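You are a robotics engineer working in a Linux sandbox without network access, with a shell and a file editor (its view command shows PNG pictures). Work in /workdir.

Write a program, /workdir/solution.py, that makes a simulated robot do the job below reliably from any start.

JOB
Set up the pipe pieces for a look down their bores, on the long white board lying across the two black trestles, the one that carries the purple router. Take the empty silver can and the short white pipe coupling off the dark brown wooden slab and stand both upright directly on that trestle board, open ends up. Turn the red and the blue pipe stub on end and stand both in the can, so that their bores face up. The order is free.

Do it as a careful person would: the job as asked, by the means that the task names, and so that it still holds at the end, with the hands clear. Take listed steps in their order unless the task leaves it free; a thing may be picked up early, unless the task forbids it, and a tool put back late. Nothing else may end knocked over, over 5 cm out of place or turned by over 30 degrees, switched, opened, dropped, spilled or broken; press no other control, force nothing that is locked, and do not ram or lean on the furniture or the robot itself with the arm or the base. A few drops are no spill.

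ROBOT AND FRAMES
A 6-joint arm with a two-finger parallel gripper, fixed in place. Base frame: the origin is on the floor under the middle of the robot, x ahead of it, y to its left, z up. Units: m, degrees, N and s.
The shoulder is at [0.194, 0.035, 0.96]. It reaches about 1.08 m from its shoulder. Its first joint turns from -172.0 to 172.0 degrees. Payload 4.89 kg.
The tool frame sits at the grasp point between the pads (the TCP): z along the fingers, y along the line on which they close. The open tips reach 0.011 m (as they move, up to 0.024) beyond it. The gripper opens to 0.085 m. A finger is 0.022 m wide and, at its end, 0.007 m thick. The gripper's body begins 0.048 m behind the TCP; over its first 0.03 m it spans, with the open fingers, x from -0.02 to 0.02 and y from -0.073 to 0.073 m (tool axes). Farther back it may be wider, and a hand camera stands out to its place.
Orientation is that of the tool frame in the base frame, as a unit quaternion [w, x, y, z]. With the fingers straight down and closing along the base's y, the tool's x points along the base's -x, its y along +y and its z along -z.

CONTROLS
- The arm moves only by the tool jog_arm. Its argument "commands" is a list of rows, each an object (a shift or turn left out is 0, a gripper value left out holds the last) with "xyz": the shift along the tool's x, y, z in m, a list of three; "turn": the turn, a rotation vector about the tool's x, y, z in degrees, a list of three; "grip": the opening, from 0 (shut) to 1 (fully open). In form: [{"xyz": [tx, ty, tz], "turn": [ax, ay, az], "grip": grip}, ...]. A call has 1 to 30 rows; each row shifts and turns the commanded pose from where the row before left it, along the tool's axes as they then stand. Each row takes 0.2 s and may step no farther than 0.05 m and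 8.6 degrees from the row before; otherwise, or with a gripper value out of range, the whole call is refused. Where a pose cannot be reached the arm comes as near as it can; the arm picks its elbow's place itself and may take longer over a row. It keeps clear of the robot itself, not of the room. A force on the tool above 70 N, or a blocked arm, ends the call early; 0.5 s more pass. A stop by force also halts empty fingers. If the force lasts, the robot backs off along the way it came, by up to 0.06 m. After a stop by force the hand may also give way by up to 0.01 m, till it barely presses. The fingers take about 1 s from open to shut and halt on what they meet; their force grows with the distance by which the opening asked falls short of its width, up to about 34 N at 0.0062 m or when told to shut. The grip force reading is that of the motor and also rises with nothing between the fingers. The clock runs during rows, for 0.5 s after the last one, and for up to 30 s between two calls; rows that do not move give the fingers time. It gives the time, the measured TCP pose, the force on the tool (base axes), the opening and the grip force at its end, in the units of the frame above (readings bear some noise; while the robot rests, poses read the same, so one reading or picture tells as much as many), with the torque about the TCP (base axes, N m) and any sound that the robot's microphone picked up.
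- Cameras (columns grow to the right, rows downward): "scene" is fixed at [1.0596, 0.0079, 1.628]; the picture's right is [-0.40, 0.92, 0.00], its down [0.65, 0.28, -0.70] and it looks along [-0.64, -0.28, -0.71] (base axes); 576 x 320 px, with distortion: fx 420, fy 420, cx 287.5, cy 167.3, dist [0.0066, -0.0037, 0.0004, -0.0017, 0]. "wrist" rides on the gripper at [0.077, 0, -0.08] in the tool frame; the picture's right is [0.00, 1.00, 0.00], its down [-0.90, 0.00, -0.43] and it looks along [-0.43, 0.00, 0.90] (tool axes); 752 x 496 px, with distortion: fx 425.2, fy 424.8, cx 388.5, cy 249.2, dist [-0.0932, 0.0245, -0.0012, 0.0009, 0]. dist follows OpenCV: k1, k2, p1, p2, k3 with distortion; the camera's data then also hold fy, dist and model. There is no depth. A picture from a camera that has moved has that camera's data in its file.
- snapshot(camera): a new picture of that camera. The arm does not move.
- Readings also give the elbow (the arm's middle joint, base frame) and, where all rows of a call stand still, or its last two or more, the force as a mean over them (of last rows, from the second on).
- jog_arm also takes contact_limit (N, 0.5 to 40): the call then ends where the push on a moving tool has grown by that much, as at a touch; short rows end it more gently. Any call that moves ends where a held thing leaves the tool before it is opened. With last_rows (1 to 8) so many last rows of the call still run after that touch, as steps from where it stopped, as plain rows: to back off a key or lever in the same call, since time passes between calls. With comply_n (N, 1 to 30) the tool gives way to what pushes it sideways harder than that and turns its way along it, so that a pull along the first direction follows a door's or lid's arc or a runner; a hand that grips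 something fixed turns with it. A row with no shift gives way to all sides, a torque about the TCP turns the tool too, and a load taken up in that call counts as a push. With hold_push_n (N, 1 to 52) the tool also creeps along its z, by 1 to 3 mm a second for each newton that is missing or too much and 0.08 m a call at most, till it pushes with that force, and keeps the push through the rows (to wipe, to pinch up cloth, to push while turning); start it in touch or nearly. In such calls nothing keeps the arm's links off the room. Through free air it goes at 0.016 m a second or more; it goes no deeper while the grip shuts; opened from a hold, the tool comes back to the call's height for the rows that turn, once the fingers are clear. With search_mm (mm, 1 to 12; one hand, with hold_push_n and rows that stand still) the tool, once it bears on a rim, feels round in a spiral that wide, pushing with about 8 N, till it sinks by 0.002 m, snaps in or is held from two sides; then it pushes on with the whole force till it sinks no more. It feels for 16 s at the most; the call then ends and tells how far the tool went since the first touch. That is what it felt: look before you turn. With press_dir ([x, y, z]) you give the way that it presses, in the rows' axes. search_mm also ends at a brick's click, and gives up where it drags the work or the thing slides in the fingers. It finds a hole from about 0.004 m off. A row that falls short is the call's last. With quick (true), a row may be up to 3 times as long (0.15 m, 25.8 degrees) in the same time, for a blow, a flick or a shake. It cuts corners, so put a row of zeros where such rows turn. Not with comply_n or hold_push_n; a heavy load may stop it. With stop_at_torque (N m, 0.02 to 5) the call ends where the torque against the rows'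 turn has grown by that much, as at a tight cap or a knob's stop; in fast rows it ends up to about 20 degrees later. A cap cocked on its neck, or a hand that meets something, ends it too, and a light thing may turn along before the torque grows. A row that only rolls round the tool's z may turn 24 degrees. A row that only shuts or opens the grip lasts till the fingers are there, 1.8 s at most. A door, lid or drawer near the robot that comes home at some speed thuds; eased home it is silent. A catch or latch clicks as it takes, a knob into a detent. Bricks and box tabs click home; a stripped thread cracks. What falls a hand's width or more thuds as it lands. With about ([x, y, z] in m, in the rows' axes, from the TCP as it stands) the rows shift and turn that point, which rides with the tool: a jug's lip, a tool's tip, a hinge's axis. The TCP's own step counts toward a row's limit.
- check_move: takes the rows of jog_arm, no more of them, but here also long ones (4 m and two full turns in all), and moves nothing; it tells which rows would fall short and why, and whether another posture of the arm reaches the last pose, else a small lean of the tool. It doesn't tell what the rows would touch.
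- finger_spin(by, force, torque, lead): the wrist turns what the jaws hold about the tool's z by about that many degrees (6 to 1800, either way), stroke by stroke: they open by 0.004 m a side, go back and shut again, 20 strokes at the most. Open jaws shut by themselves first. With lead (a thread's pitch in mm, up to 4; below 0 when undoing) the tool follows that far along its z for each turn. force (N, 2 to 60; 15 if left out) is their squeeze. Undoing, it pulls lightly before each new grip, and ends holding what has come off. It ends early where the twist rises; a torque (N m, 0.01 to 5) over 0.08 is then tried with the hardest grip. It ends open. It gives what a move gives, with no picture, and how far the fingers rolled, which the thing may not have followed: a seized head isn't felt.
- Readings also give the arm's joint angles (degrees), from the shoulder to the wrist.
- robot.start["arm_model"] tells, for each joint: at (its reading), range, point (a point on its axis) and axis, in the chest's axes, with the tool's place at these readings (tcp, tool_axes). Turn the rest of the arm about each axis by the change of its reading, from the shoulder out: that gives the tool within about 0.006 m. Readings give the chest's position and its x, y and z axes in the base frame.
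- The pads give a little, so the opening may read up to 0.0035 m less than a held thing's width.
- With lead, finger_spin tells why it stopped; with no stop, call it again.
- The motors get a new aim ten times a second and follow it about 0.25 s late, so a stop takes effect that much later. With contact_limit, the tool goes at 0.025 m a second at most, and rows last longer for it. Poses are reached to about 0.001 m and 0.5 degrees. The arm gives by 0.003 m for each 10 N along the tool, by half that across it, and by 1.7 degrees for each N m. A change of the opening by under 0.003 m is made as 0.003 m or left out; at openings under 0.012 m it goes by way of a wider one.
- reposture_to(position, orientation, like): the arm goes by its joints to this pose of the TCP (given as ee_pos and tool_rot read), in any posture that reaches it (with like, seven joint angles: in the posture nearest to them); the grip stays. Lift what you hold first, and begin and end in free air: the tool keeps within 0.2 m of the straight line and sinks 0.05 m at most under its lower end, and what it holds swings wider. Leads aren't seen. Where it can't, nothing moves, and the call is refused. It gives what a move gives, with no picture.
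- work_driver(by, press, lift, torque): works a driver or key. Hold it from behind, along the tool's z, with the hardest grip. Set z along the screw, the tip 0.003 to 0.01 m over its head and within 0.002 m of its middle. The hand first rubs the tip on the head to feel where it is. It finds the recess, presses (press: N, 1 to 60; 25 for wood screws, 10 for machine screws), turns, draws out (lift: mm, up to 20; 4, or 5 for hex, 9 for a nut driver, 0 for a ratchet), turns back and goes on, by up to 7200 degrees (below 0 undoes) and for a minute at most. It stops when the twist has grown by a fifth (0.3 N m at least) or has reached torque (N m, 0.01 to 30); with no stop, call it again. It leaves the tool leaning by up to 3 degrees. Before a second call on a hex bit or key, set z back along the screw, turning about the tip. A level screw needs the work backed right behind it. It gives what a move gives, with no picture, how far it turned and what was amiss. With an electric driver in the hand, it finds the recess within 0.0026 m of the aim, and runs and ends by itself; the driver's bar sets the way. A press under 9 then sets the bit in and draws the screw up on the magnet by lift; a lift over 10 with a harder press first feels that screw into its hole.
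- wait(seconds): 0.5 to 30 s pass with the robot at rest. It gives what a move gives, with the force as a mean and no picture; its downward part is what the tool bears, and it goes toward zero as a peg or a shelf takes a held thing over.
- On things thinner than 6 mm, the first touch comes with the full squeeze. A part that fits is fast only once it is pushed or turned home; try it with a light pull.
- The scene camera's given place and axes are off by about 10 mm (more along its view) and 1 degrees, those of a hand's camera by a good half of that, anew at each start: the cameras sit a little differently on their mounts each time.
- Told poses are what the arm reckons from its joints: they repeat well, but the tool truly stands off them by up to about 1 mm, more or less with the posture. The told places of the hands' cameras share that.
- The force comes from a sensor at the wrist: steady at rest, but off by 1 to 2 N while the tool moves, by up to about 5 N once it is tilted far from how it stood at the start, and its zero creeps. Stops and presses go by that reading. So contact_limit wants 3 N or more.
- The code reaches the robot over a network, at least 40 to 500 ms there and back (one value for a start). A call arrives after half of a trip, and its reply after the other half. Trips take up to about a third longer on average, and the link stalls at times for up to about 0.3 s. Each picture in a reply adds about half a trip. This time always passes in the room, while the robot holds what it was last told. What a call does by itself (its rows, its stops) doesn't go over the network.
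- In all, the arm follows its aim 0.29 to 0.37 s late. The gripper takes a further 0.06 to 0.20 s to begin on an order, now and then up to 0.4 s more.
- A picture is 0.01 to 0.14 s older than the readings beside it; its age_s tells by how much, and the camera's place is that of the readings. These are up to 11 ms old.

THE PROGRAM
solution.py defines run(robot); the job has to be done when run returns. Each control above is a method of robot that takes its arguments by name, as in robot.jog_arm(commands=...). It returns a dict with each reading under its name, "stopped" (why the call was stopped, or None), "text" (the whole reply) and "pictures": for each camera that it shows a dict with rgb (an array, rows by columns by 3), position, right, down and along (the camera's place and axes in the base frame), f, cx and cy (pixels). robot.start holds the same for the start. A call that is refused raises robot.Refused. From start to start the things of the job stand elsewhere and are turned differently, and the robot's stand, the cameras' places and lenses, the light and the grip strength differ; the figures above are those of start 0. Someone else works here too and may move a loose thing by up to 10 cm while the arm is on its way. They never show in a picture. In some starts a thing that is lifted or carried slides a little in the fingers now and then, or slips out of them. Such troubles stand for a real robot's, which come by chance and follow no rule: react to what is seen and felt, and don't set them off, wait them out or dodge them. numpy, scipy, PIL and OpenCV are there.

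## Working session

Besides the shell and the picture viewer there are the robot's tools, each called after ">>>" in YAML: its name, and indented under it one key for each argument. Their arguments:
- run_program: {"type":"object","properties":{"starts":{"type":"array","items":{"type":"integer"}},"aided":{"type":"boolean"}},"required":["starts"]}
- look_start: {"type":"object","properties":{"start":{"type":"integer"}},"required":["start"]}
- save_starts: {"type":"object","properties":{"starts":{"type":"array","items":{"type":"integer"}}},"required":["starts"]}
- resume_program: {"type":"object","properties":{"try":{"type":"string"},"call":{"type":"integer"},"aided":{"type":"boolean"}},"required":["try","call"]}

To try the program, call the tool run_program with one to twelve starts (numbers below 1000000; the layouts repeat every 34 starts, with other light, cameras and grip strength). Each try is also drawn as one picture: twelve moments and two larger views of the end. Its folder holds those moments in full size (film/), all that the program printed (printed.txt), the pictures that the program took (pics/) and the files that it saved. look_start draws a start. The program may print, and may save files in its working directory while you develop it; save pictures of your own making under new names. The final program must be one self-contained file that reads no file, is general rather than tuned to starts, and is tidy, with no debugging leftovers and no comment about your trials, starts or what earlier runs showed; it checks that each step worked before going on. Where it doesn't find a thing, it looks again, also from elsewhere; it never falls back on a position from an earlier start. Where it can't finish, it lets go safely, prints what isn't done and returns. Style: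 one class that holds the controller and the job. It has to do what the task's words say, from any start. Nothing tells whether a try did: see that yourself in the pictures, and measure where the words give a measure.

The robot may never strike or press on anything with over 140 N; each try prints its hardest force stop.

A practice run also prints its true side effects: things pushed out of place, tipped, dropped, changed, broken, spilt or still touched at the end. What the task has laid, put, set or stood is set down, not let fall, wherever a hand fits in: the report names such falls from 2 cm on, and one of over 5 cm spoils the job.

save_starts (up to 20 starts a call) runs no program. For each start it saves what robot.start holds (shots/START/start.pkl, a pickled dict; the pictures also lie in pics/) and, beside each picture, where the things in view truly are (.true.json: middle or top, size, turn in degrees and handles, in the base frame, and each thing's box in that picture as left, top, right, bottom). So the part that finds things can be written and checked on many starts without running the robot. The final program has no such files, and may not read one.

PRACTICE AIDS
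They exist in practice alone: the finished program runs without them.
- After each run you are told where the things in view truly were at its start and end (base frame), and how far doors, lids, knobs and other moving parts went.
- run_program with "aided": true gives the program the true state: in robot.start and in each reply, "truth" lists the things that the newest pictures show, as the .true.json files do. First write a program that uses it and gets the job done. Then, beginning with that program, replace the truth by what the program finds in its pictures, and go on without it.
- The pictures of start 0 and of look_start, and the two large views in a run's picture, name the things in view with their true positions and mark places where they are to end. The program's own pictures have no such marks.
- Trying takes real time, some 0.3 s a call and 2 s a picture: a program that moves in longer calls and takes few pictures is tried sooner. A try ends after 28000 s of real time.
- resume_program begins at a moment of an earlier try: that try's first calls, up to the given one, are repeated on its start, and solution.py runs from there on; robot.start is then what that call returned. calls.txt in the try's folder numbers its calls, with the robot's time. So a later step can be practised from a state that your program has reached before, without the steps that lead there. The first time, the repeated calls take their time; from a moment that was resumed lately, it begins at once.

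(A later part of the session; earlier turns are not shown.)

View /workdir/dev/sheet0.png

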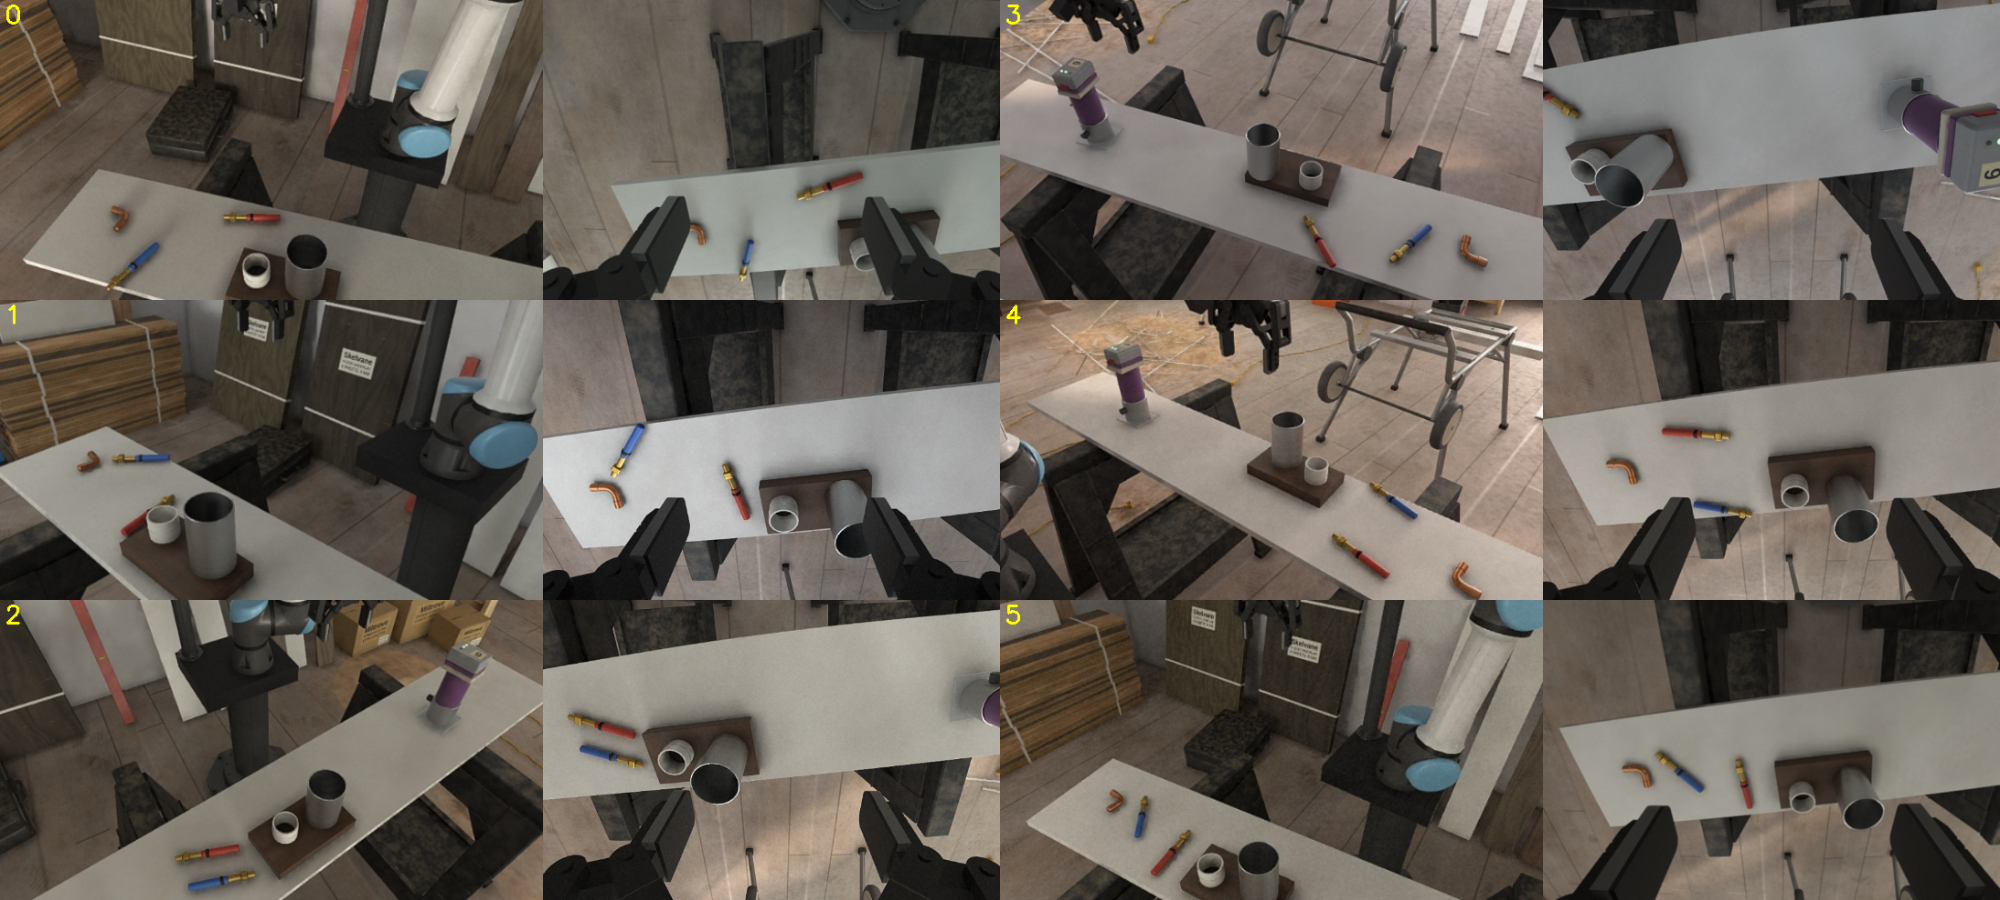

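View /workdir/dev/sheet12.png

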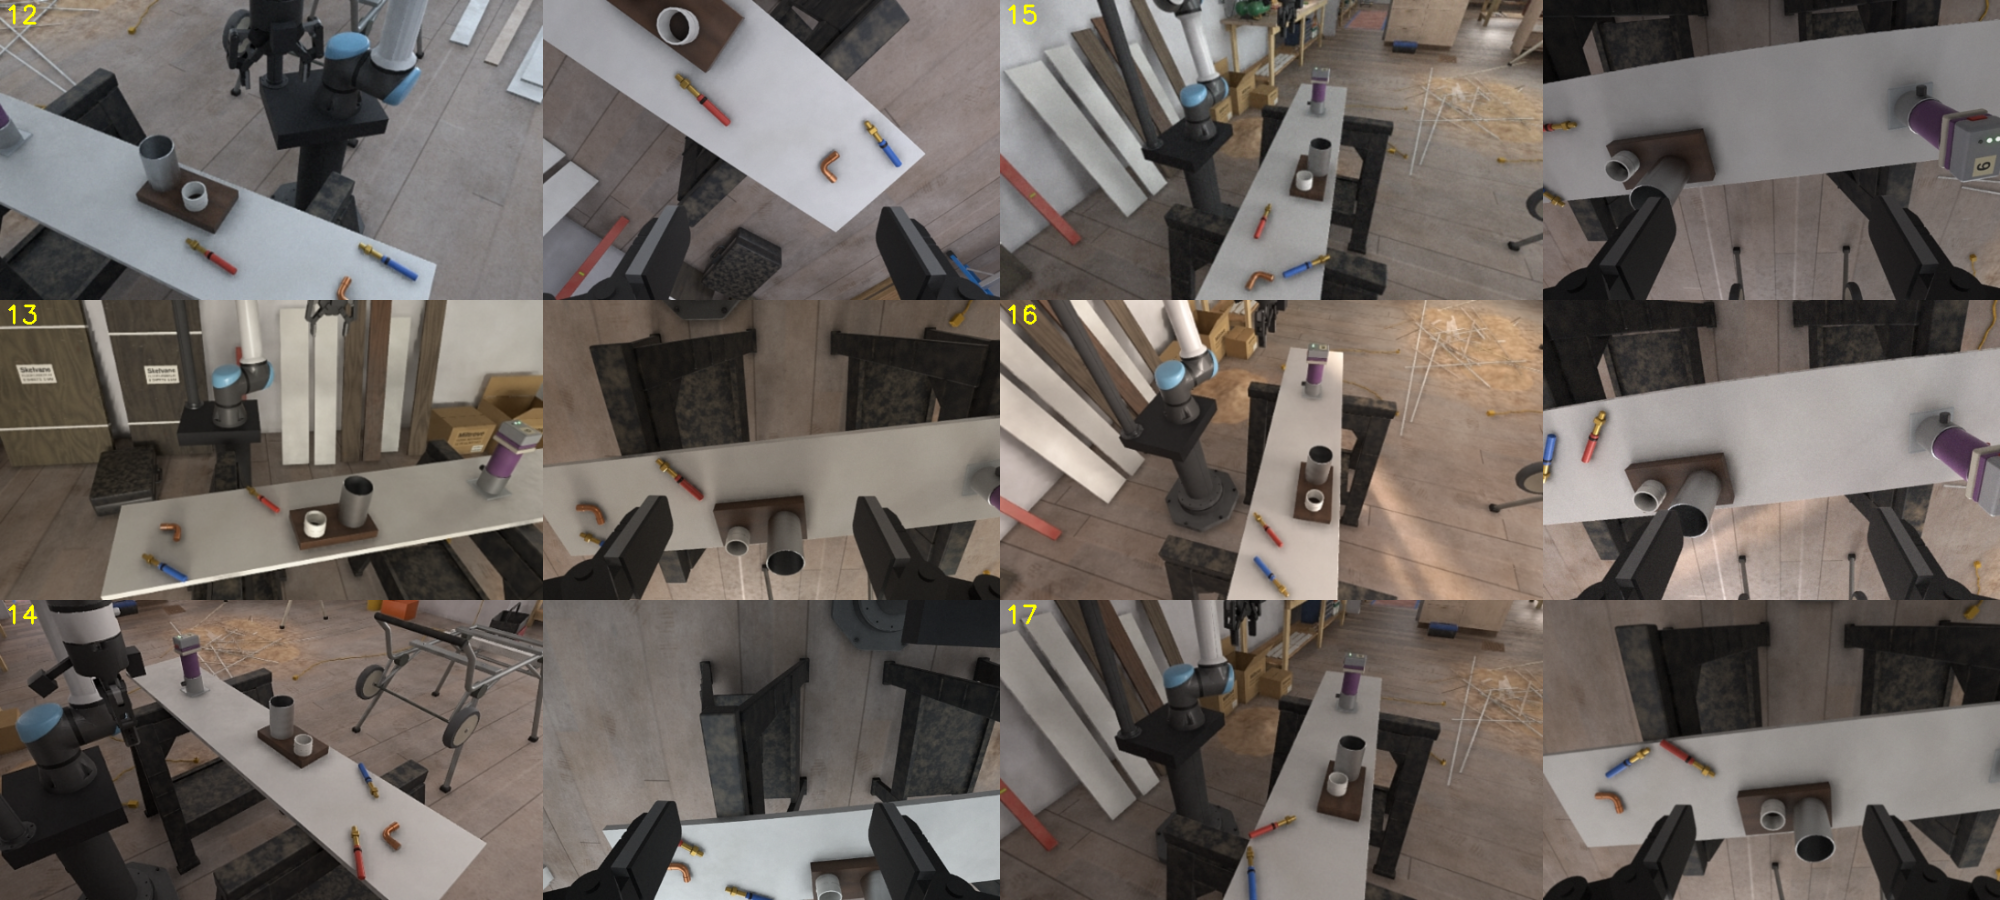

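View /workdir/dev/sheet6.png

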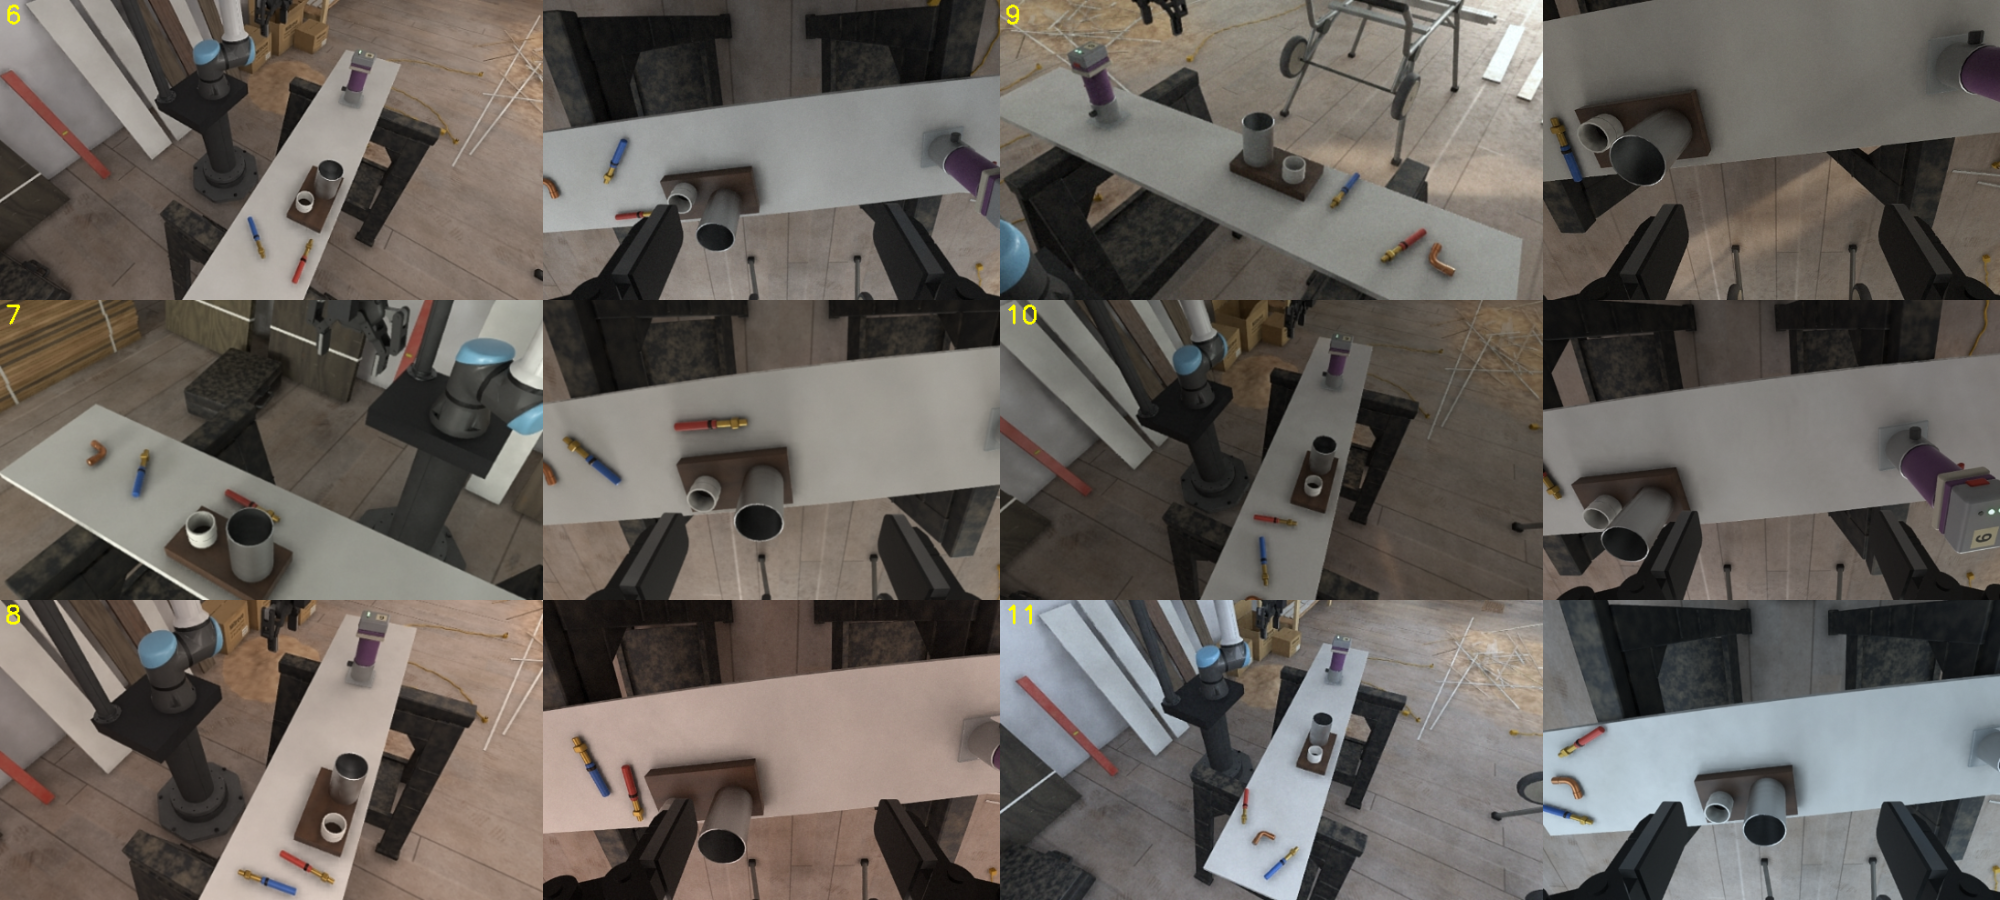

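View /workdir/runs/002_start1/pics/000_wrist.png

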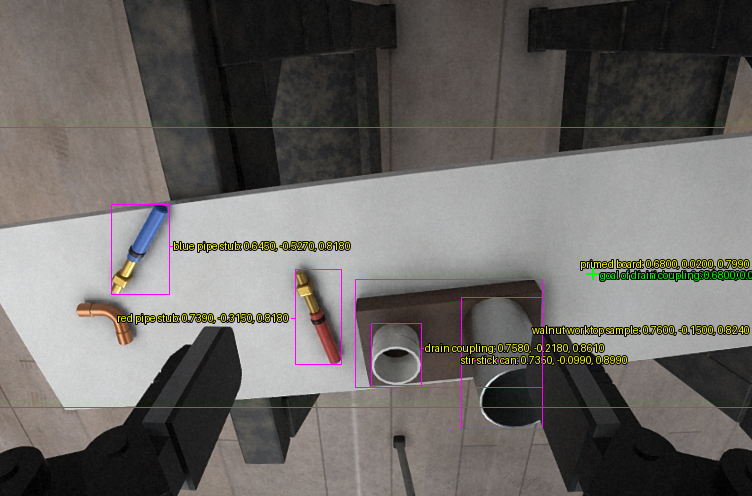

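```bash
cd /workdir; cat > dev/base.py <<'E'
import time, pickle
import numpy as np
from scipy.spatial.transform import Rotation as Rot

def pose_of(r):
    T=np.eye(4); w,x,y,z=r['tool_rot']; T[:3,:3]=Rot.from_quat([x,y,z,w]).as_matrix(); T[:3,3]=r['ee_pos']; return T
def mk(p,x,z):
    z=np.array(z,float); z/=np.linalg.norm(z); x=np.array(x,float); x=x-z*(x@z); x/=np.linalg.norm(x)
    T=np.eye(4); T[:3,:3]=np.c_[x,np.cross(z,x),z]; T[:3,3]=p; return T
def rows_to(A,B,grip=None,step=0.04,turn=7):
    rv=Rot.from_matrix(A[:3,:3].T@B[:3,:3]).as_rotvec(); d=B[:3,3]-A[:3,3]
    n=max(1,int(np.ceil(max(np.linalg.norm(d)/step,np.degrees(np.linalg.norm(rv))/turn))))
    rows=[]
    for i in range(n):
        R=A[:3,:3]@Rot.from_rotvec(rv*i/n).as_matrix()
        r={'xyz':(R.T@d/n).tolist(),'turn':np.degrees(rv/n).tolist()}
        if grip is not None: r['grip']=grip
        rows.append(r)
    return rows
class B:
    def __init__(s,robot):
        s.robot=robot; s.r=robot.start; s.log=[]
    @property
    def T(s): return pose_of(s.r)
    def go(s,Tg,grip=None,step=0.04,**k):
        rows=rows_to(s.T,Tg,grip,step)
        for i in range(0,len(rows),30):
            t=time.time(); s.r=s.robot.jog_arm(commands=rows[i:i+30],**k)
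            print('jog',round(time.time()-t,2),s.r['stopped'],list(s.r['pictures']),'err',np.round(s.T[:3,3]-Tg[:3,3],4),s.r['joint angles'],s.r['force'],s.r['time'])
        return s.r
    def snap(s,c='wrist'):
        t=time.time(); r=s.robot.snapshot(camera=c); print('snap',c,round(time.time()-t,2),list(r.keys())); s.log.append(r); return r
E
cat dev/base.py > solution.py; cat >> solution.py <<'E'
def run(robot):
    b=B(robot)
    tr={t['name']:t for t in robot.start['truth']}
    s=tr['red pipe stub']; c=np.array(s['centre']); y=np.radians(s['yaw']); a=np.array([np.cos(y),np.sin(y),0]); up=np.array([0,0,1.])
    r=b.go(mk([0.5,-0.3,1.1],[-1,0,0],[0,0,-1]))
    print(r['text']); print({k:v for k,v in r.items() if k not in('text','pictures','truth')})
    b.snap()
    print(robot.check_move(commands=[{'xyz':[-0.7,0,0]}]))
    print(robot.check_move(commands=[{'xyz':[0.01,0,0]}]))
    # look at the plastic end: camera below
    for sg in (1,-1):
        d=sg*a; al=np.radians(60)
        z=np.cos(al)*d-np.sin(al)*up; x=-(np.sin(al)*d+np.cos(al)*up)
        end=c-0.07*d
        b.go(mk(end-0.04*d+0.2*up,x,z))
        b.go(mk(end-0.04*d+0.05*up,x,z))
        b.snap(); b.snap('scene')
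        b.go(mk(end-0.04*d+0.25*up,x,z))
        b.go(mk([0.5,-0.3,1.1],[-1,0,0],[0,0,-1]))
    for g in (0.75,0.5,0.25,0):
        b.r=robot.jog_arm(commands=[{'grip':g}]); print(b.r['text']); b.snap()
    pickle.dump(b.log,open('log.pkl','wb'))
E
```

```text
(no output)
```

>>> run_program:
  starts: [0]
  aided: true

```text
start 0: the program ran to its end; ended at 30 s after 24 calls; force stops 0; side effects: none; picture: runs/004_start0/film.png
truly, at the start (base frame, m): stir stick can middle [0.642, -0.113, 0.899], turned -31.0 degrees; primed board middle [0.58, 0.02, 0.799], turned -83.0 degrees; drain coupling middle [0.667, -0.21, 0.861], turned -180.0 degrees; red pipe stub middle [0.517, -0.294, 0.818], turned -68.0 degrees; blue pipe stub middle [0.741, -0.48, 0.818], turned -13.0 degrees
truly, at the end (base frame, m): stir stick can middle [0.642, -0.113, 0.899], turned -31.0 degrees; primed board middle [0.58, 0.02, 0.799], turned -83.0 degrees; drain coupling middle [0.667, -0.21, 0.861], turned -180.0 degrees; red pipe stub middle [0.517, -0.294, 0.818], turned -68.0 degrees; blue pipe stub middle [0.741, -0.48, 0.818], turned -13.0 degrees; walnut worktop sample middle [0.66, -0.15, 0.824], turned -83.0 degrees; copper elbow middle [0.649, -0.598, 0.818], turned -180.0 degrees
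4, 42.0, 0.0, 70.6, 83.2, 83.0, -167.2] [-0.7, -0.2, -0.5] 17.7
snap wrist 0.79 ['stopped', 'text', 'taken', 'truth', 'pictures']
snap scene 0.44 ['stopped', 'text', 'taken', 'truth', 'pictures']
jog 1.93 None [] err [-0.0017  0.0006  0.0005] [-53.6, 35.8, 0.0, 50.9, 58.0, 82.7, -167.5] [-0.8, -0.5, -1.2] 19.9
jog 3.85 None [] err [ 0.0003 -0.0008  0.0002] [-49.0, 3.6, 0.0, 92.6, 96.0, 89.8, -49.1] [0.2, -0.9, 0.1] 24.1
time: 25.4
ee_pos: [0.5003, -0.3008, 1.1003]
tool_rot: [0.001, -0.001, 1.0, 0.002]
force: [-0.2, -0.7, -0.4]
mean force: [0.07, -0.79, -0.12]
moment: [0.11, 0.0, 0.0]
width: 0.0645
gripper_force: 0.0
joint angles: [-49.0, 3.6, 0.0, 92.6, 96.0, 89.8, -49.1]
elbow: [0.0831, -0.0149, 1.384]
joints allow a turn about the tool's z of: [220.0, -120.0]
chest position: [-0.0001, -0.0001, 0.96]
chest axes: [[1.0, 0.0, 0.0], [0.0, 1.0, 0.0], [0.0, 0.0, 1.0]]
snap wrist 0.67 ['stopped', 'text', 'taken', 'truth', 'pictures']
time: 26.9
ee_pos: [0.5003, -0.3008, 1.1002]
tool_rot: [0.001, -0.001, 1.0, 0.002]
force: [0.3, -0.7, -0.1]
mean force: [0.1, -0.8, -0.14]
moment: [0.11, 0.07, -0.01]
width: 0.0425
gripper_force: 0.0
joint angles: [-49.0, 3.6, 0.0, 92.6, 96.0, 89.8, -49.1]
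elbow: [0.0831, -0.0149, 1.384]
joints allow a turn about the tool's z of: [220.0, -120.0]
chest position: [-0.0001, -0.0001, 0.96]
chest axes: [[1.0, 0.0, 0.0], [0.0, 1.0, 0.0], [0.0, 0.0, 1.0]]
snap wrist 0.66 ['stopped', 'text', 'taken', 'truth', 'pictures']
time: 28.4
ee_pos: [0.5003, -0.3008, 1.1002]
tool_rot: [0.001, -0.001, 1.0, 0.002]
force: [0.2, -0.8, -0.3]
mean force: [0.1, -0.8, -0.09]
moment: [0.11, 0.04, -0.02]
width: 0.0211
gripper_force: 0.1
joint angles: [-49.0, 3.6, 0.0, 92.6, 96.0, 89.8, -49.1]
elbow: [0.0831, -0.0149, 1.384]
joints allow a turn about the tool's z of: [220.0, -120.0]
chest position: [-0.0001, -0.0001, 0.96]
chest axes: [[1.0, 0.0, 0.0], [0.0, 1.0, 0.0], [0.0, 0.0, 1.0]]
snap wrist 0.71 ['stopped', 'text', 'taken', 'truth', 'pictures']
time: 30.0
ee_pos: [0.5003, -0.3008, 1.1002]
tool_rot: [0.001, -0.001, 1.0, 0.002]
force: [0.0, -0.8, -0.2]
mean force: [0.12, -0.74, -0.12]
moment: [0.12, 0.03, -0.01]
width: 0.0
gripper_force: 24.9
joint angles: [-49.0, 3.6, 0.0, 92.6, 96.0, 89.8, -49.1]
elbow: [0.0831, -0.0149, 1.384]
joints allow a turn about the tool's z of: [220.0, -120.0]
chest position: [-0.0001, -0.0001, 0.96]
chest axes: [[1.0, 0.0, 0.0], [0.0, 1.0, 0.0], [0.0, 0.0, 1.0]]
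snap wrist 0.82 ['stopped', 'text', 'taken', 'truth', 'pictures']
```

```bash
cd /workdir; head -c 4500 runs/004_start0/printed.txt; ls runs/004_start0 runs/004_start0/pics runs/004_start0/film; cat runs/004_start0/calls.txt | cut -c1-150
```

```text
jog 1.94 None [] err [0.0004 0.0004 0.0004] [-48.7, 3.5, 0.0, 92.6, 96.1, 90.1, -48.8] [-0.4, -0.1, -0.2] 1.9
time: 1.9
ee_pos: [0.5004, -0.2996, 1.1004]
tool_rot: [-0.001, -0.001, 1.0, -0.001]
force: [-0.4, -0.1, -0.2]
moment: [0.01, -0.05, 0.0]
width: 0.0851
gripper_force: 0.0
joint angles: [-48.7, 3.5, 0.0, 92.6, 96.1, 90.1, -48.8]
elbow: [0.0819, -0.015, 1.3841]
joints allow a turn about the tool's z of: [220.0, -120.0]
chest position: [-0.0001, -0.0001, 0.96]
chest axes: [[1.0, 0.0001, 0.0], [-0.0001, 1.0, 0.0], [0.0, 0.0, 1.0]]
{'stopped': None, 'time': 1.9, 'ee_pos': [0.5004, -0.2996, 1.1004], 'tool_rot': [-0.001, -0.001, 1.0, -0.001], 'force': [-0.4, -0.1, -0.2], 'moment': [0.01, -0.05, 0.0], 'width': 0.0851, 'gripper_force': 0.0, 'joint angles': [-48.7, 3.5, 0.0, 92.6, 96.1, 90.1, -48.8], 'elbow': [0.0819, -0.015, 1.3841], "joints allow a turn about the tool's z of": [220.0, -120.0], 'chest position': [-0.0001, -0.0001, 0.96], 'chest axes': [[1.0, 0.0001, 0.0], [-0.0001, 1.0, 0.0], [0.0, 0.0, 1.0]]}
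snap wrist 0.72 ['stopped', 'text', 'taken', 'truth', 'pictures']
{'stopped': None, 'text': 'would fall short: row 1 (row 1: joint 3 at its end (1 is at the shoulder); short by 0.361 m and 0.0 degrees; no clear posture reaches the last pose from here)', 'would fall short': 'row 1 (row 1: joint 3 at its end (1 is at the shoulder); short by 0.361 m and 0.0 degrees; no clear posture reaches the last pose from here)', 'truth': [{'name': 'stir stick can', 'centre': [0.642, -0.113, 0.899], 'size': [0.08, 0.08, 0.12], 'yaw': -31.0, 'tilt': 0, 'foot_top_z': [0.839, 0.959]}, {'name': 'primed board', 'centre': [0.58, 0.02, 0.799], 'size': [1.55, 0.3, 0.019], 'yaw': -83.0, 'tilt': 0, 'foot_top_z': [0.79, 0.809]}, {'name': 'drain coupling', 'centre': [0.667, -0.21, 0.861], 'size': [0.056, 0.056, 0.045], 'yaw': -180.0, 'tilt': 0, 'foot_top_z': [0.839, 0.884]}, {'name': 'red pipe stub', 'centre': [0.517, -0.294, 0.818], 'size': [0.14, 0.018, 0.018], 'yaw': -68.0, 'tilt': 0, 'foot_top_z': [0.808, 0.827]}, {'name': 'blue pipe stub', 'centre': [0.741, -0.48, 0.818], 'size': [0.14, 0.018, 0.018], 'yaw': -13.0, 'tilt': 0, 'foot_top_z': [0.808, 0.827]}, {'name': 'walnut worktop sample', 'centre': [0.66, -0.15, 0.824], 'size': [0.22, 0.12, 0.03], 'yaw': -83.0, 'tilt': 0, 'foot_top_z': [0.809, 0.839]}, {'name': 'copper elbow', 'centre': [0.649, -0.598, 0.818], 'size': [0.062, 0.063, 0.023], 'yaw': -180.0, 'tilt': 4, 'foot_top_z': [0.804, 0.833]}], 'pictures': {}}
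{'stopped': None, 'text': 'every row is in reach', 'every row is in reach': '', 'truth': [{'name': 'stir stick can', 'centre': [0.642, -0.113, 0.899], 'size': [0.08, 0.08, 0.12], 'yaw': -31.0, 'tilt': 0, 'foot_top_z': [0.839, 0.959]}, {'name': 'primed board', 'centre': [0.58, 0.02, 0.799], 'size': [1.55, 0.3, 0.019], 'yaw': -83.0, 'tilt': 0, 'foot_top_z': [0.79, 0.809]}, {'name': 'drain coupling', 'centre': [0.667, -0.21, 0.861], 'size': [0.056, 0.056, 0.045], 'yaw': -180.0, 'tilt': 0, 'foot_top_z': [0.839, 0.884]}, {'name': 'red pipe stub', 'centre': [0.517, -0.294, 0.818], 'size': [0.14, 0.018, 0.018], 'yaw': -68.0, 'tilt': 0, 'foot_top_z': [0.808, 0.827]}, {'name': 'blue pipe stub', 'centre': [0.741, -0.48, 0.818], 'size': [0.14, 0.018, 0.018], 'yaw': -13.0, 'tilt': 0, 'foot_top_z': [0.808, 0.827]}, {'name': 'walnut worktop sample', 'centre': [0.66, -0.15, 0.824], 'size': [0.22, 0.12, 0.03], 'yaw': -83.0, 'tilt': 0, 'foot_top_z': [0.809, 0.839]}, {'name': 'copper elbow', 'centre': [0.649, -0.598, 0.818], 'size': [0.062, 0.063, 0.023], 'yaw': -180.0, 'tilt': 4, 'foot_top_z': [0.804, 0.833]}], 'pictures': {}}
jog 2.86 None [] err [-0.0003 -0.0004  0.0005] [-33.0, -10.5, 0.0, 129.9, 144.6, 106.6, 31.5] [-0.2, -0.6, 1.1] 5.2
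jog 1.72 None [] err [ 0.0012  0.0004 -0.0004] [-32.8, 10.3, 0.0, 140.8, 176.1, 106.7, 31.7] [0.2, -0.9, 0.4] 6.8
snap wrist 0.78 ['stopped', 'text', 'taken', 'truth', 'pictures']
snap scene 0.47 ['stopped', 'text', 'taken', 'truth', 'pictures']
jog 2.07 None [] err [-0.0009  0.0003  0.0005] [-33.1, -14.4, 0.0, 124.7, 135.8, 106.3, 30.8] [-0.3, -0.3, 0.1] 9.0
jog 3.08 None [] err [-0.0001 -0.0005 -0.0002] [-48.9, 3.3, 0.0, 92.9, 96.5, 90.0, -48.7] [-0.3, 0.0, -0.2] 12.0
jog 4.32 None [] err [-0.0003  0.0004  0.0008] [-53.4, 36.6, 0.0, 56.9, 64.3, 83.0, -167.2] [-1.1, -0.1, -0.6] 16.1
jog 1.82 None [] err [ 0.0006 -0.0004 -0.0007] [-53.4, 42.0, 0.0, 70.6, 83.2, 83.0, -167.2] [-0.7, -0.2, -0.5] 17.7
snap wrist 0.79 ['stopped', 'text', 'taken', 'truth', 'pictruns/004_start0:
calls.txt
film
film.png
log.pkl
pics
printed.txt
solution.py

runs/004_start0/film:
00_0s.png
01_5s.png
02_5s.png
03_7s.png
04_16s.png
05_16s.png
06_18s.png
07_18s.png
08_24s.png
09_30s.png
10_30s.png
11_30s.png

runs/004_start0/pics:
000_scene.json
000_scene.png
000_wrist.json
000_wrist.png
002_wrist.json
002_wrist.png
008_wrist.json
008_wrist.png
009_scene.json
009_scene.png
015_wrist.json
015_wrist.png
016_scene.json
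016_scene.png
021_wrist.json
021_wrist.png
023_wrist.json
023_wrist.png
025_wrist.json
025_wrist.png
028_wrist.json
028_wrist.png
1 1.9 s jog_arm
2 2.0 s snapshot
3 2.2 s check_move
4 2.3 s check_move
5 5.2 s jog_arm
6 6.8 s jog_arm
7 6.9 s snapshot
8 7.0 s snapshot
9 9.0 s jog_arm
10 12.0 s jog_arm
11 16.1 s jog_arm
12 17.7 s jog_arm
13 17.8 s snapshot
14 17.9 s snapshot
15 19.9 s jog_arm
16 24.1 s jog_arm
17 25.4 s jog_arm
18 25.5 s snapshot
19 26.9 s jog_arm
20 27.0 s snapshot
21 28.4 s jog_arm
22 28.5 s snapshot
23 30.0 s jog_arm
24 30.0 s snapshot
```

View /workdir/runs/004_start0/film.png

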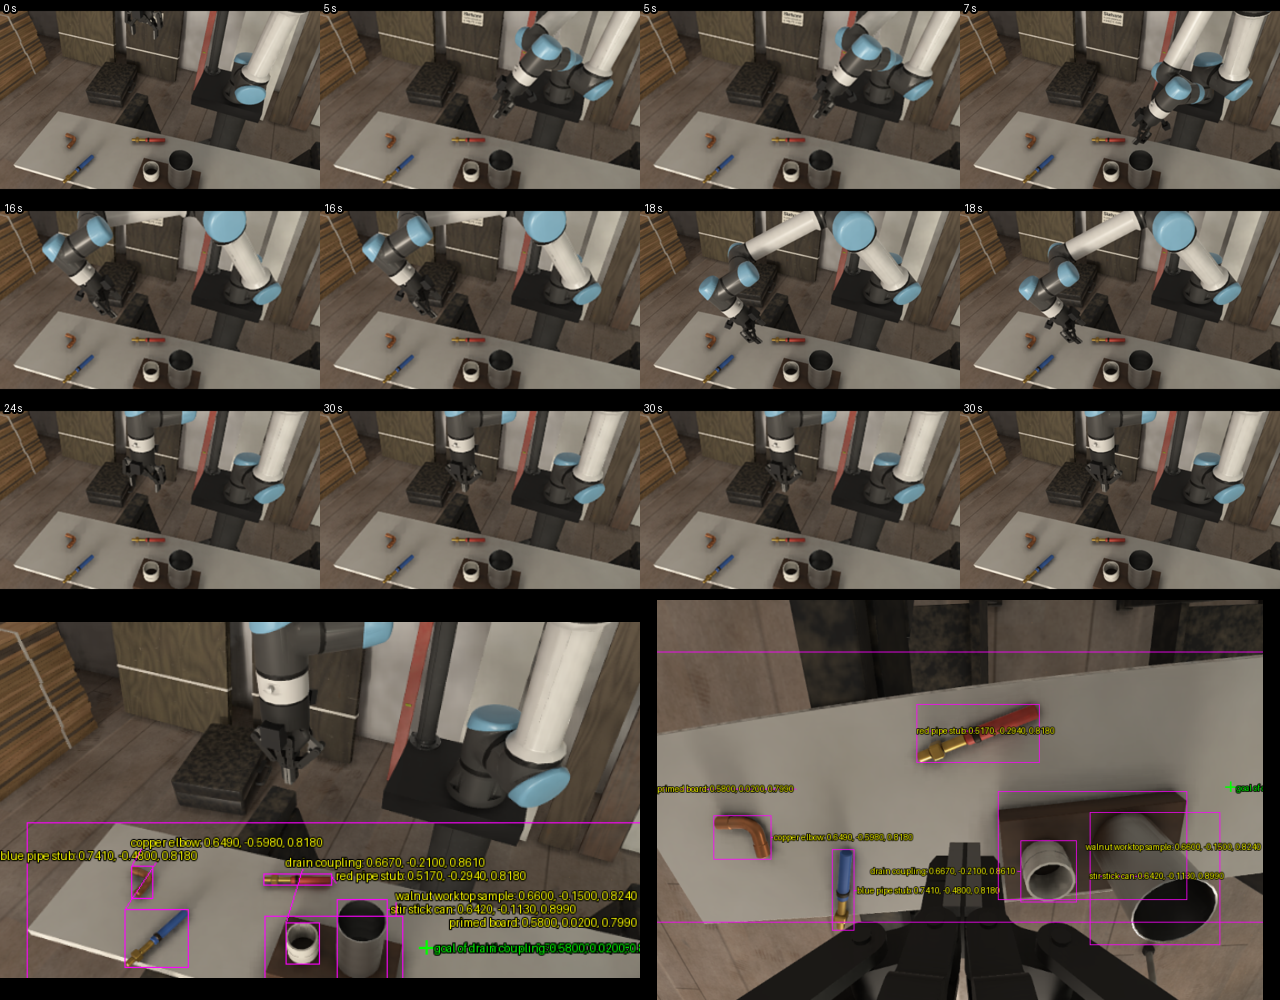

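```bash
cd /workdir; python3 -c "
import cv2,numpy as np
p='runs/004_start0/pics/'
a=cv2.imread(p+'008_wrist.png');b=cv2.imread(p+'015_wrist.png')
c=cv2.imread(p+'023_wrist.png');d=cv2.imread(p+'028_wrist.png')
cv2.imwrite('dev/v.png',np.vstack([np.hstack([a,b]),np.hstack([c,d])]))
"
```

```text
(no output)
```

View /workdir/dev/v.png

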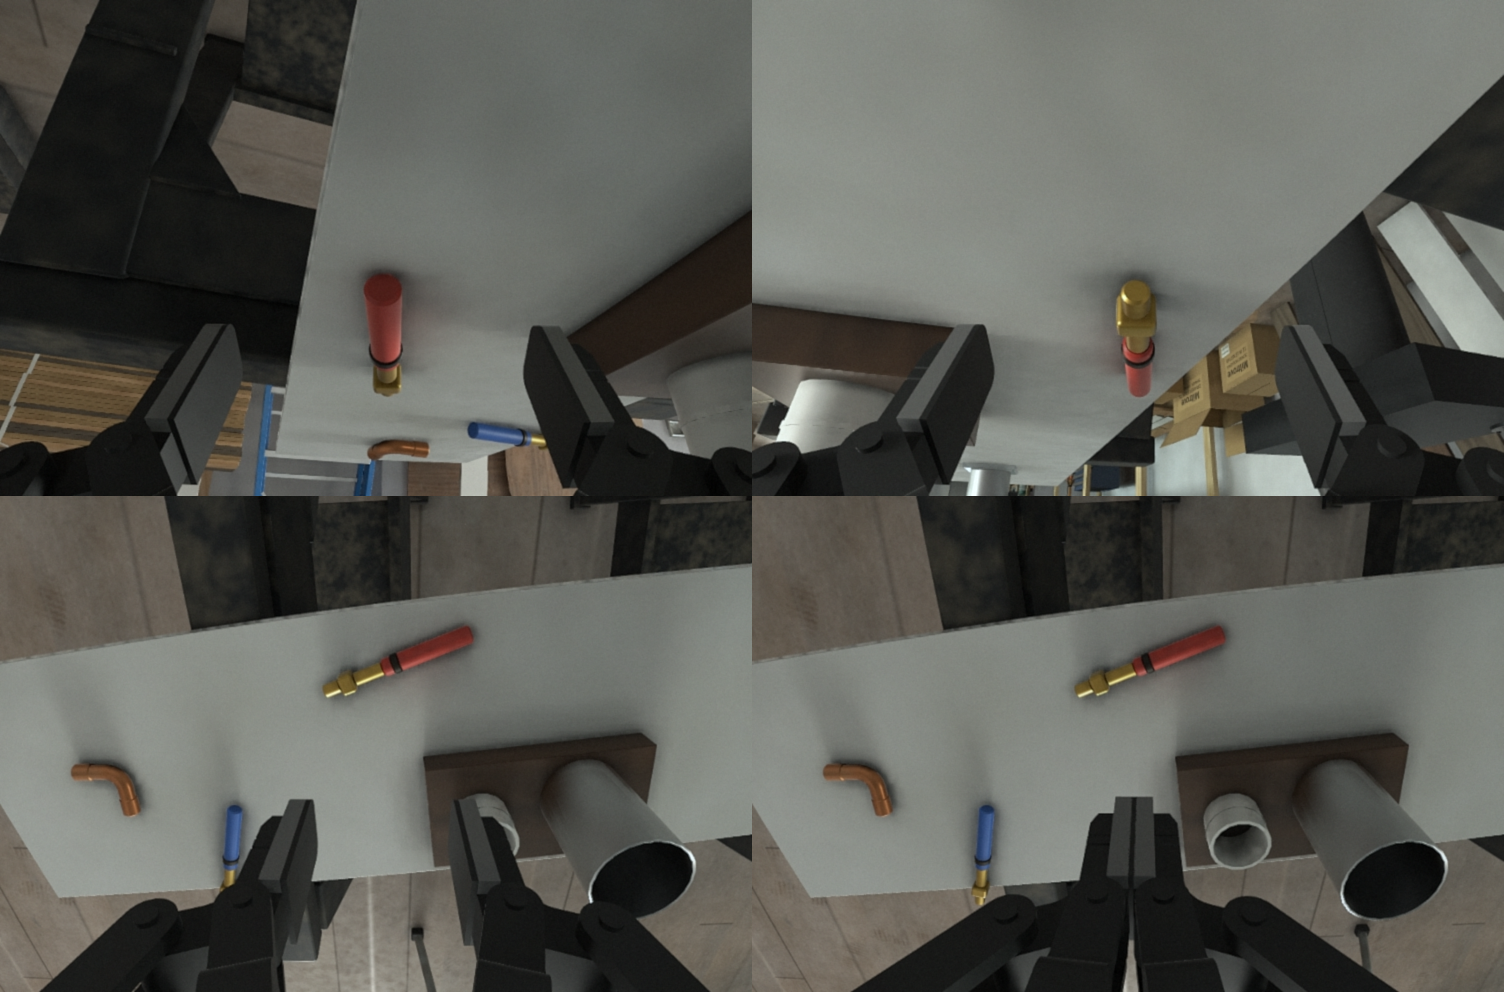

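```bash
cd /workdir; cat > dev/kin.py <<'E'
import numpy as np, pickle, json
from scipy.spatial.transform import Rotation as Rot
from base import *
def rod(axis,a):
    K=np.array([[0,-axis[2],axis[1]],[axis[2],0,-axis[0]],[-axis[1],axis[0],0]]); return np.eye(3)+np.sin(a)*K+(1-np.cos(a))*K@K
class Arm:
    def __init__(s,st):
        m=st['arm_model']; s.idx=[i for i,a in enumerate(m['axis']) if np.any(a)]
        s.q0=np.radians(np.array(m['at'])[s.idx]); s.rng=np.radians(np.array(m['range'])[s.idx])
        s.pt=np.array(m['point'])[s.idx]+st['chest position']; s.ax=np.array(m['axis'])[s.idx]; s.ax/=np.linalg.norm(s.ax,axis=1)[:,None]
        s.T0=pose_of(st)
    def fk(s,q):
        R=np.eye(3);t=np.zeros(3);P=[];A=[]
        for p,a,d in zip(s.pt,s.ax,q-s.q0):
            P.append(R@p+t);A.append(R@a); r=rod(a,d); t=t+R@(p-r@p); R=R@r
        T=np.eye(4);T[:3,:3]=R;T[:3,3]=t
        return T@s.T0,np.array(P),np.array(A)
    def ik(s,Tg,q):
        q=q.copy()
        for _ in range(40):
            T,P,A=s.fk(q)
            e=np.r_[Tg[:3,3]-T[:3,3],0.3*Rot.from_matrix(Tg[:3,:3]@T[:3,:3].T).as_rotvec()]
            if np.linalg.norm(e)<2e-4:
                q[5]=(q[5]+np.pi)%(2*np.pi)-np.pi; return q
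            J=np.r_[np.cross(A,T[:3,3]-P).T,0.3*A.T]
            d=np.linalg.solve(J.T@J+1e-4*np.eye(6),J.T@e); q+=d*min(1,0.5/np.abs(d).max())
            q[2]=max(q[2],0.05); q[4]=np.clip(q[4],0.1,3.0)
        return None
def truth(s):
    T={}
    for c in('scene','wrist'):
        for t in json.load(open(f'/workdir/shots/{s}/pics/000_{c}.true.json'))['things']: T[t['name']]=t
    return T
if __name__=='__main__':
    up=np.array([0,0,1.])
    for s in range(34):
        st=pickle.load(open(f'/workdir/shots/{s}/start.pkl','rb')); arm=Arm(st); T=truth(s)
        for n in('red pipe stub','blue pipe stub'):
            t=T[n]; y=np.radians(t['yaw']); a=np.array([np.cos(y),np.sin(y),0]); c=np.array(t['centre']); out=[]
            for al,g in ((45,-0.065),(55,-0.065),(90,0),(120,0),(135,0)):
                al=np.radians(al); z=np.cos(al)*a-np.sin(al)*up; x=np.sin(al)*a+np.cos(al)*up
                q=arm.ik(mk(c+g*a+0.018*up,x,z),arm.q0)
                out.append('-'*14 if q is None else '%4d %4d %4d'%tuple(np.degrees(q[[2,3,5]])))
            print(s,n[:3],round(np.hypot(c[0]-.06,c[1]),2),' | '.join(out))
E
cd dev; python3 kin.py; python3 -c "
import cv2,numpy as np
a=cv2.imread('../shots/14/pics/000_scene.png')[0:200,0:220];b=cv2.imread('../shots/12/pics/000_scene.png')[0:200,180:400];c=cv2.imread('../runs/004_start0/film/06_18s.png');print(c.shape)
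f=lambda i:(255*(cv2.resize(i,None,fx=3,fy=3,interpolation=cv2.INTER_CUBIC)/255.)**0.55).astype('uint8')
cv2.imwrite('v.png',np.hstack([f(a),f(b),f(c[90:290,100:320])]))"
```

```text
0 red 0.54  140  209 -153 |  139  191 -152 |  114  135 -158 |   93   96 -165 |   82   78 -168
0 blu 0.83  100  180  146 |   95  165  144 |   52  108  148 | -------------- | --------------
1 red 0.75 -------------- | -------------- |   75  118  -50 |   94  150  -54 |  100  167  -53
1 blu 0.79  111  195  166 |  107  178  165 |   65  114  167 | -------------- | --------------
2 red 0.72   89  142 -102 |   88  138 -103 |   80  121 -117 |   69   97 -129 |   61   82 -138
2 blu 0.78   33   68   41 |   42   80   47 |   67  115   65 |   73  131   71 |   75  138   73
3 red 0.6   98  106   51 |  100  114   58 |  103  131   82 |  100  130   94 |   98  126  102
3 blu 0.79 -------------- | -------------- |   65  114  -30 |   90  158  -31 |   97  181  -28
4 red 0.72   26   56   24 |   41   72   29 |   82  122   44 |   95  154   47 |   98  172   45
4 blu 0.86 -------------- | -------------- |   45  104   62 |   56  125   66 |   59  135   66
5 red 0.7 -------------- |   32   69  -33 |   85  123  -48 |  103  155  -53 |  109  172  -52
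5 blu 0.76   54   97  -68 |   58  104  -73 |   72  117  -91 |   75  114 -102 |   74  108 -110
6 red 0.9 -------------- | -------------- |   25   94   41 |   55  136   43 |   60  154   40
6 blu 0.78  112  195  166 |  108  179  165 |   67  115  167 |    9   55  170 | --------------
7 red 0.63   66   77   28 |   73   89   33 |  100  129   50 |  109  156   56 |  111  170   56
7 blu 0.83   11   72  -64 |   25   84  -70 |   52  108  -86 |   58  110  -96 |   59  107 -102
8 red 0.73  117  186  140 |  113  171  138 |   78  120  145 |   44   76  153 |    6   44  158
8 blu 0.71 -------------- |   32   71  -37 |   82  122  -53 |  100  151  -59 |  106  166  -59
9 red 0.77 -------------- | -------------- |   69  116  -34 |   93  158  -36 |  100  180  -33
9 blu 0.73 -------------- | -------------- |   80  121  -38 |  101  160  -41 |  108  180  -39
10 red 0.71  109  152  102 |  106  147  104 |   84  122  119 |   63   94  130 |   50   75  139
10 blu 0.81  104  192 -172 |  101  176 -171 |   60  112 -172 | -------------- | --------------
11 red 0.74  116  199 -172 |  113  182 -171 |   78  120 -172 |   40   71 -174 | --------------
11 blu 0.97 -------------- | -------------- | -------------- | -------------- |    8  111   63
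12 red 0.65   87  118  -74 |   89  123  -79 |   96  128  -99 |   95  117 -113 |   93  107 -122
12 blu 0.56   74   84  -35 |   81   96  -41 |  111  134  -63 |  124  153  -73 |  129  161  -78
13 red 0.54   67   74  -22 |   76   87  -26 |  114  135  -42 |  133  171  -49 |  139  192  -50
13 blu 0.77   30   73  -52 |   40   86  -58 |   71  117  -77 |   81  127  -86 |   84  129  -90
14 red 0.87 -------------- | -------------- |   41  102   66 |   51  120   71 |   53  128   72
14 blu 0.9   34  107  -94 |   34  106  -96 |   26   95 -108 | -------------- | --------------
15 red 0.66   42   61   18 |   54   76   22 |   94  127   34 |  108  165   37 |  112  185   35
15 blu 0.86   45   92   67 |   47   97   72 |   44  104   89 |   34   96   98 |   27   88  104
16 red 0.69 -------------- |   17   55   -9 |   88  125  -15 |  111  173  -15 |  117  198  -14
16 blu 0.81  105  188  156 |  101  172  155 |   58  110  157 | -------------- | --------------
17 red 0.68   85  102   55 |   87  110   61 |   90  125   83 |   87  125   93 |   85  121  100
17 blu 0.78 -------------- | -------------- |   68  115    6 |   93  165    6 |   99  189    6
18 red 0.69   38   68  -38 |   50   82  -44 |   87  124  -62 |  102  145  -70 |  106  155  -72
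18 blu 0.81 -------------- | -------------- |   59  111  -29 |   86  156  -30 |   93  179  -27
19 red 0.6   82   87   34 |   87   98   39 |  105  131   60 |  110  150   69 |  111  159   71
19 blu 0.89 -------------- | -------------- |   32   98   47 |   56  134   49 |   61  151   46
20 red 0.77   90  160 -124 |   89  151 -123 |   69  116 -131 |   46   81 -142 |   27   59 -149
20 blu 0.67  121  196 -153 |  118  180 -151 |   91  126 -156 |   65   84 -162 |   48   62 -166
21 red 0.63   29   51    0 |   47   69    0 |   99  129    0 |  119  178    0 |  125  205    0
21 blu 0.82   91  174 -144 |   88  161 -142 |   56  110 -146 | -------------- | --------------
22 red 0.82 -------------- | -------------- |   56  110   42 |   74  145   45 |   78  163   42
22 blu 0.77 -------------- |   21   63   33 |   70  116   48 |   83  146   52 |   86  161   50
23 red 0.69   83  122  -81 |   84  124  -85 |   87  124 -103 |   84  111 -116 |   81  100 -125
23 blu 0.79  100  165  123 |   97  154  122 |   64  113  131 |   24   70  141 | --------------
24 red 0.69  117  163  109 |  114  155  111 |   88  125  125 |   66   93  136 |   52   73  144
24 blu 0.68  116  189 -145 |  114  174 -143 |   89  125 -149 |   65   85 -157 |   49   64 -162
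25 red 0.83   84  164 -135 |   82  153 -133 |   53  108 -138 | -------------- | --------------
25 blu 0.93   43  128 -114 |   41  120 -113 | -------------- | -------------- | --------------
26 red 0.85 -------------- | -------------- |   46  105   38 |   69  144   40 |   74  163   37
26 blu 0.87 -------------- | -------------- |   38  101   -8 |   73  155   -8 |   81  179   -7
27 red 0.84 -------------- | -------------- |   51  107   45 |   69  141   48 |   73  158   45
27 blu 0.74   95  161 -121 |   94  152 -121 |   77  119 -130 |   57   87 -141 |   44   67 -148
28 red 0.73  109  162  113 |  106  154  114 |   79  120  126 |   53   86  137 |   35   64  145
28 blu 0.82   59  119  -92 |   59  118  -94 |   56  110 -108 |   46   91 -119 |   39   77 -127
29 red 0.69  104  165 -120 |  103  156 -120 |   87  124 -131 |   70   93 -142 |   60   74 -149
29 blu 0.87   94  187 -178 |   90  170 -178 |   39  101 -178 | -------------- | --------------
30 red 0.8 -------------- | -------------- |   61  112  -48 |   83  146  -52 |   90  164  -50
30 blu 0.81 -------------- | -------------- |   60  112  -56 |   81  140  -60 |   87  155  -60
31 red 0.69 -------------- |   29   65  -26 |   87  124  -39 |  107  162  -43 |  113  183  -41
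31 blu 0.77 -------------- |   28   76  -53 |   69  116  -71 |   82  131  -79 |   86  136  -82
32 red 0.74  115  198 -171 |  112  182 -170 |   76  119 -171 |   38   70 -173 | --------------
32 blu 0.79   48   82   52 |   53   92   58 |   64  113   76 |   65  119   84 |   64  120   88
33 red 0.91 -------------- | -------------- |   16   90  -37 |   60  140  -39 |   69  162  -36
33 blu 0.84 -------------- | -------------- |   52  107  -44 |   77  146  -46 |   84  165  -44
(400, 640, 3)
```

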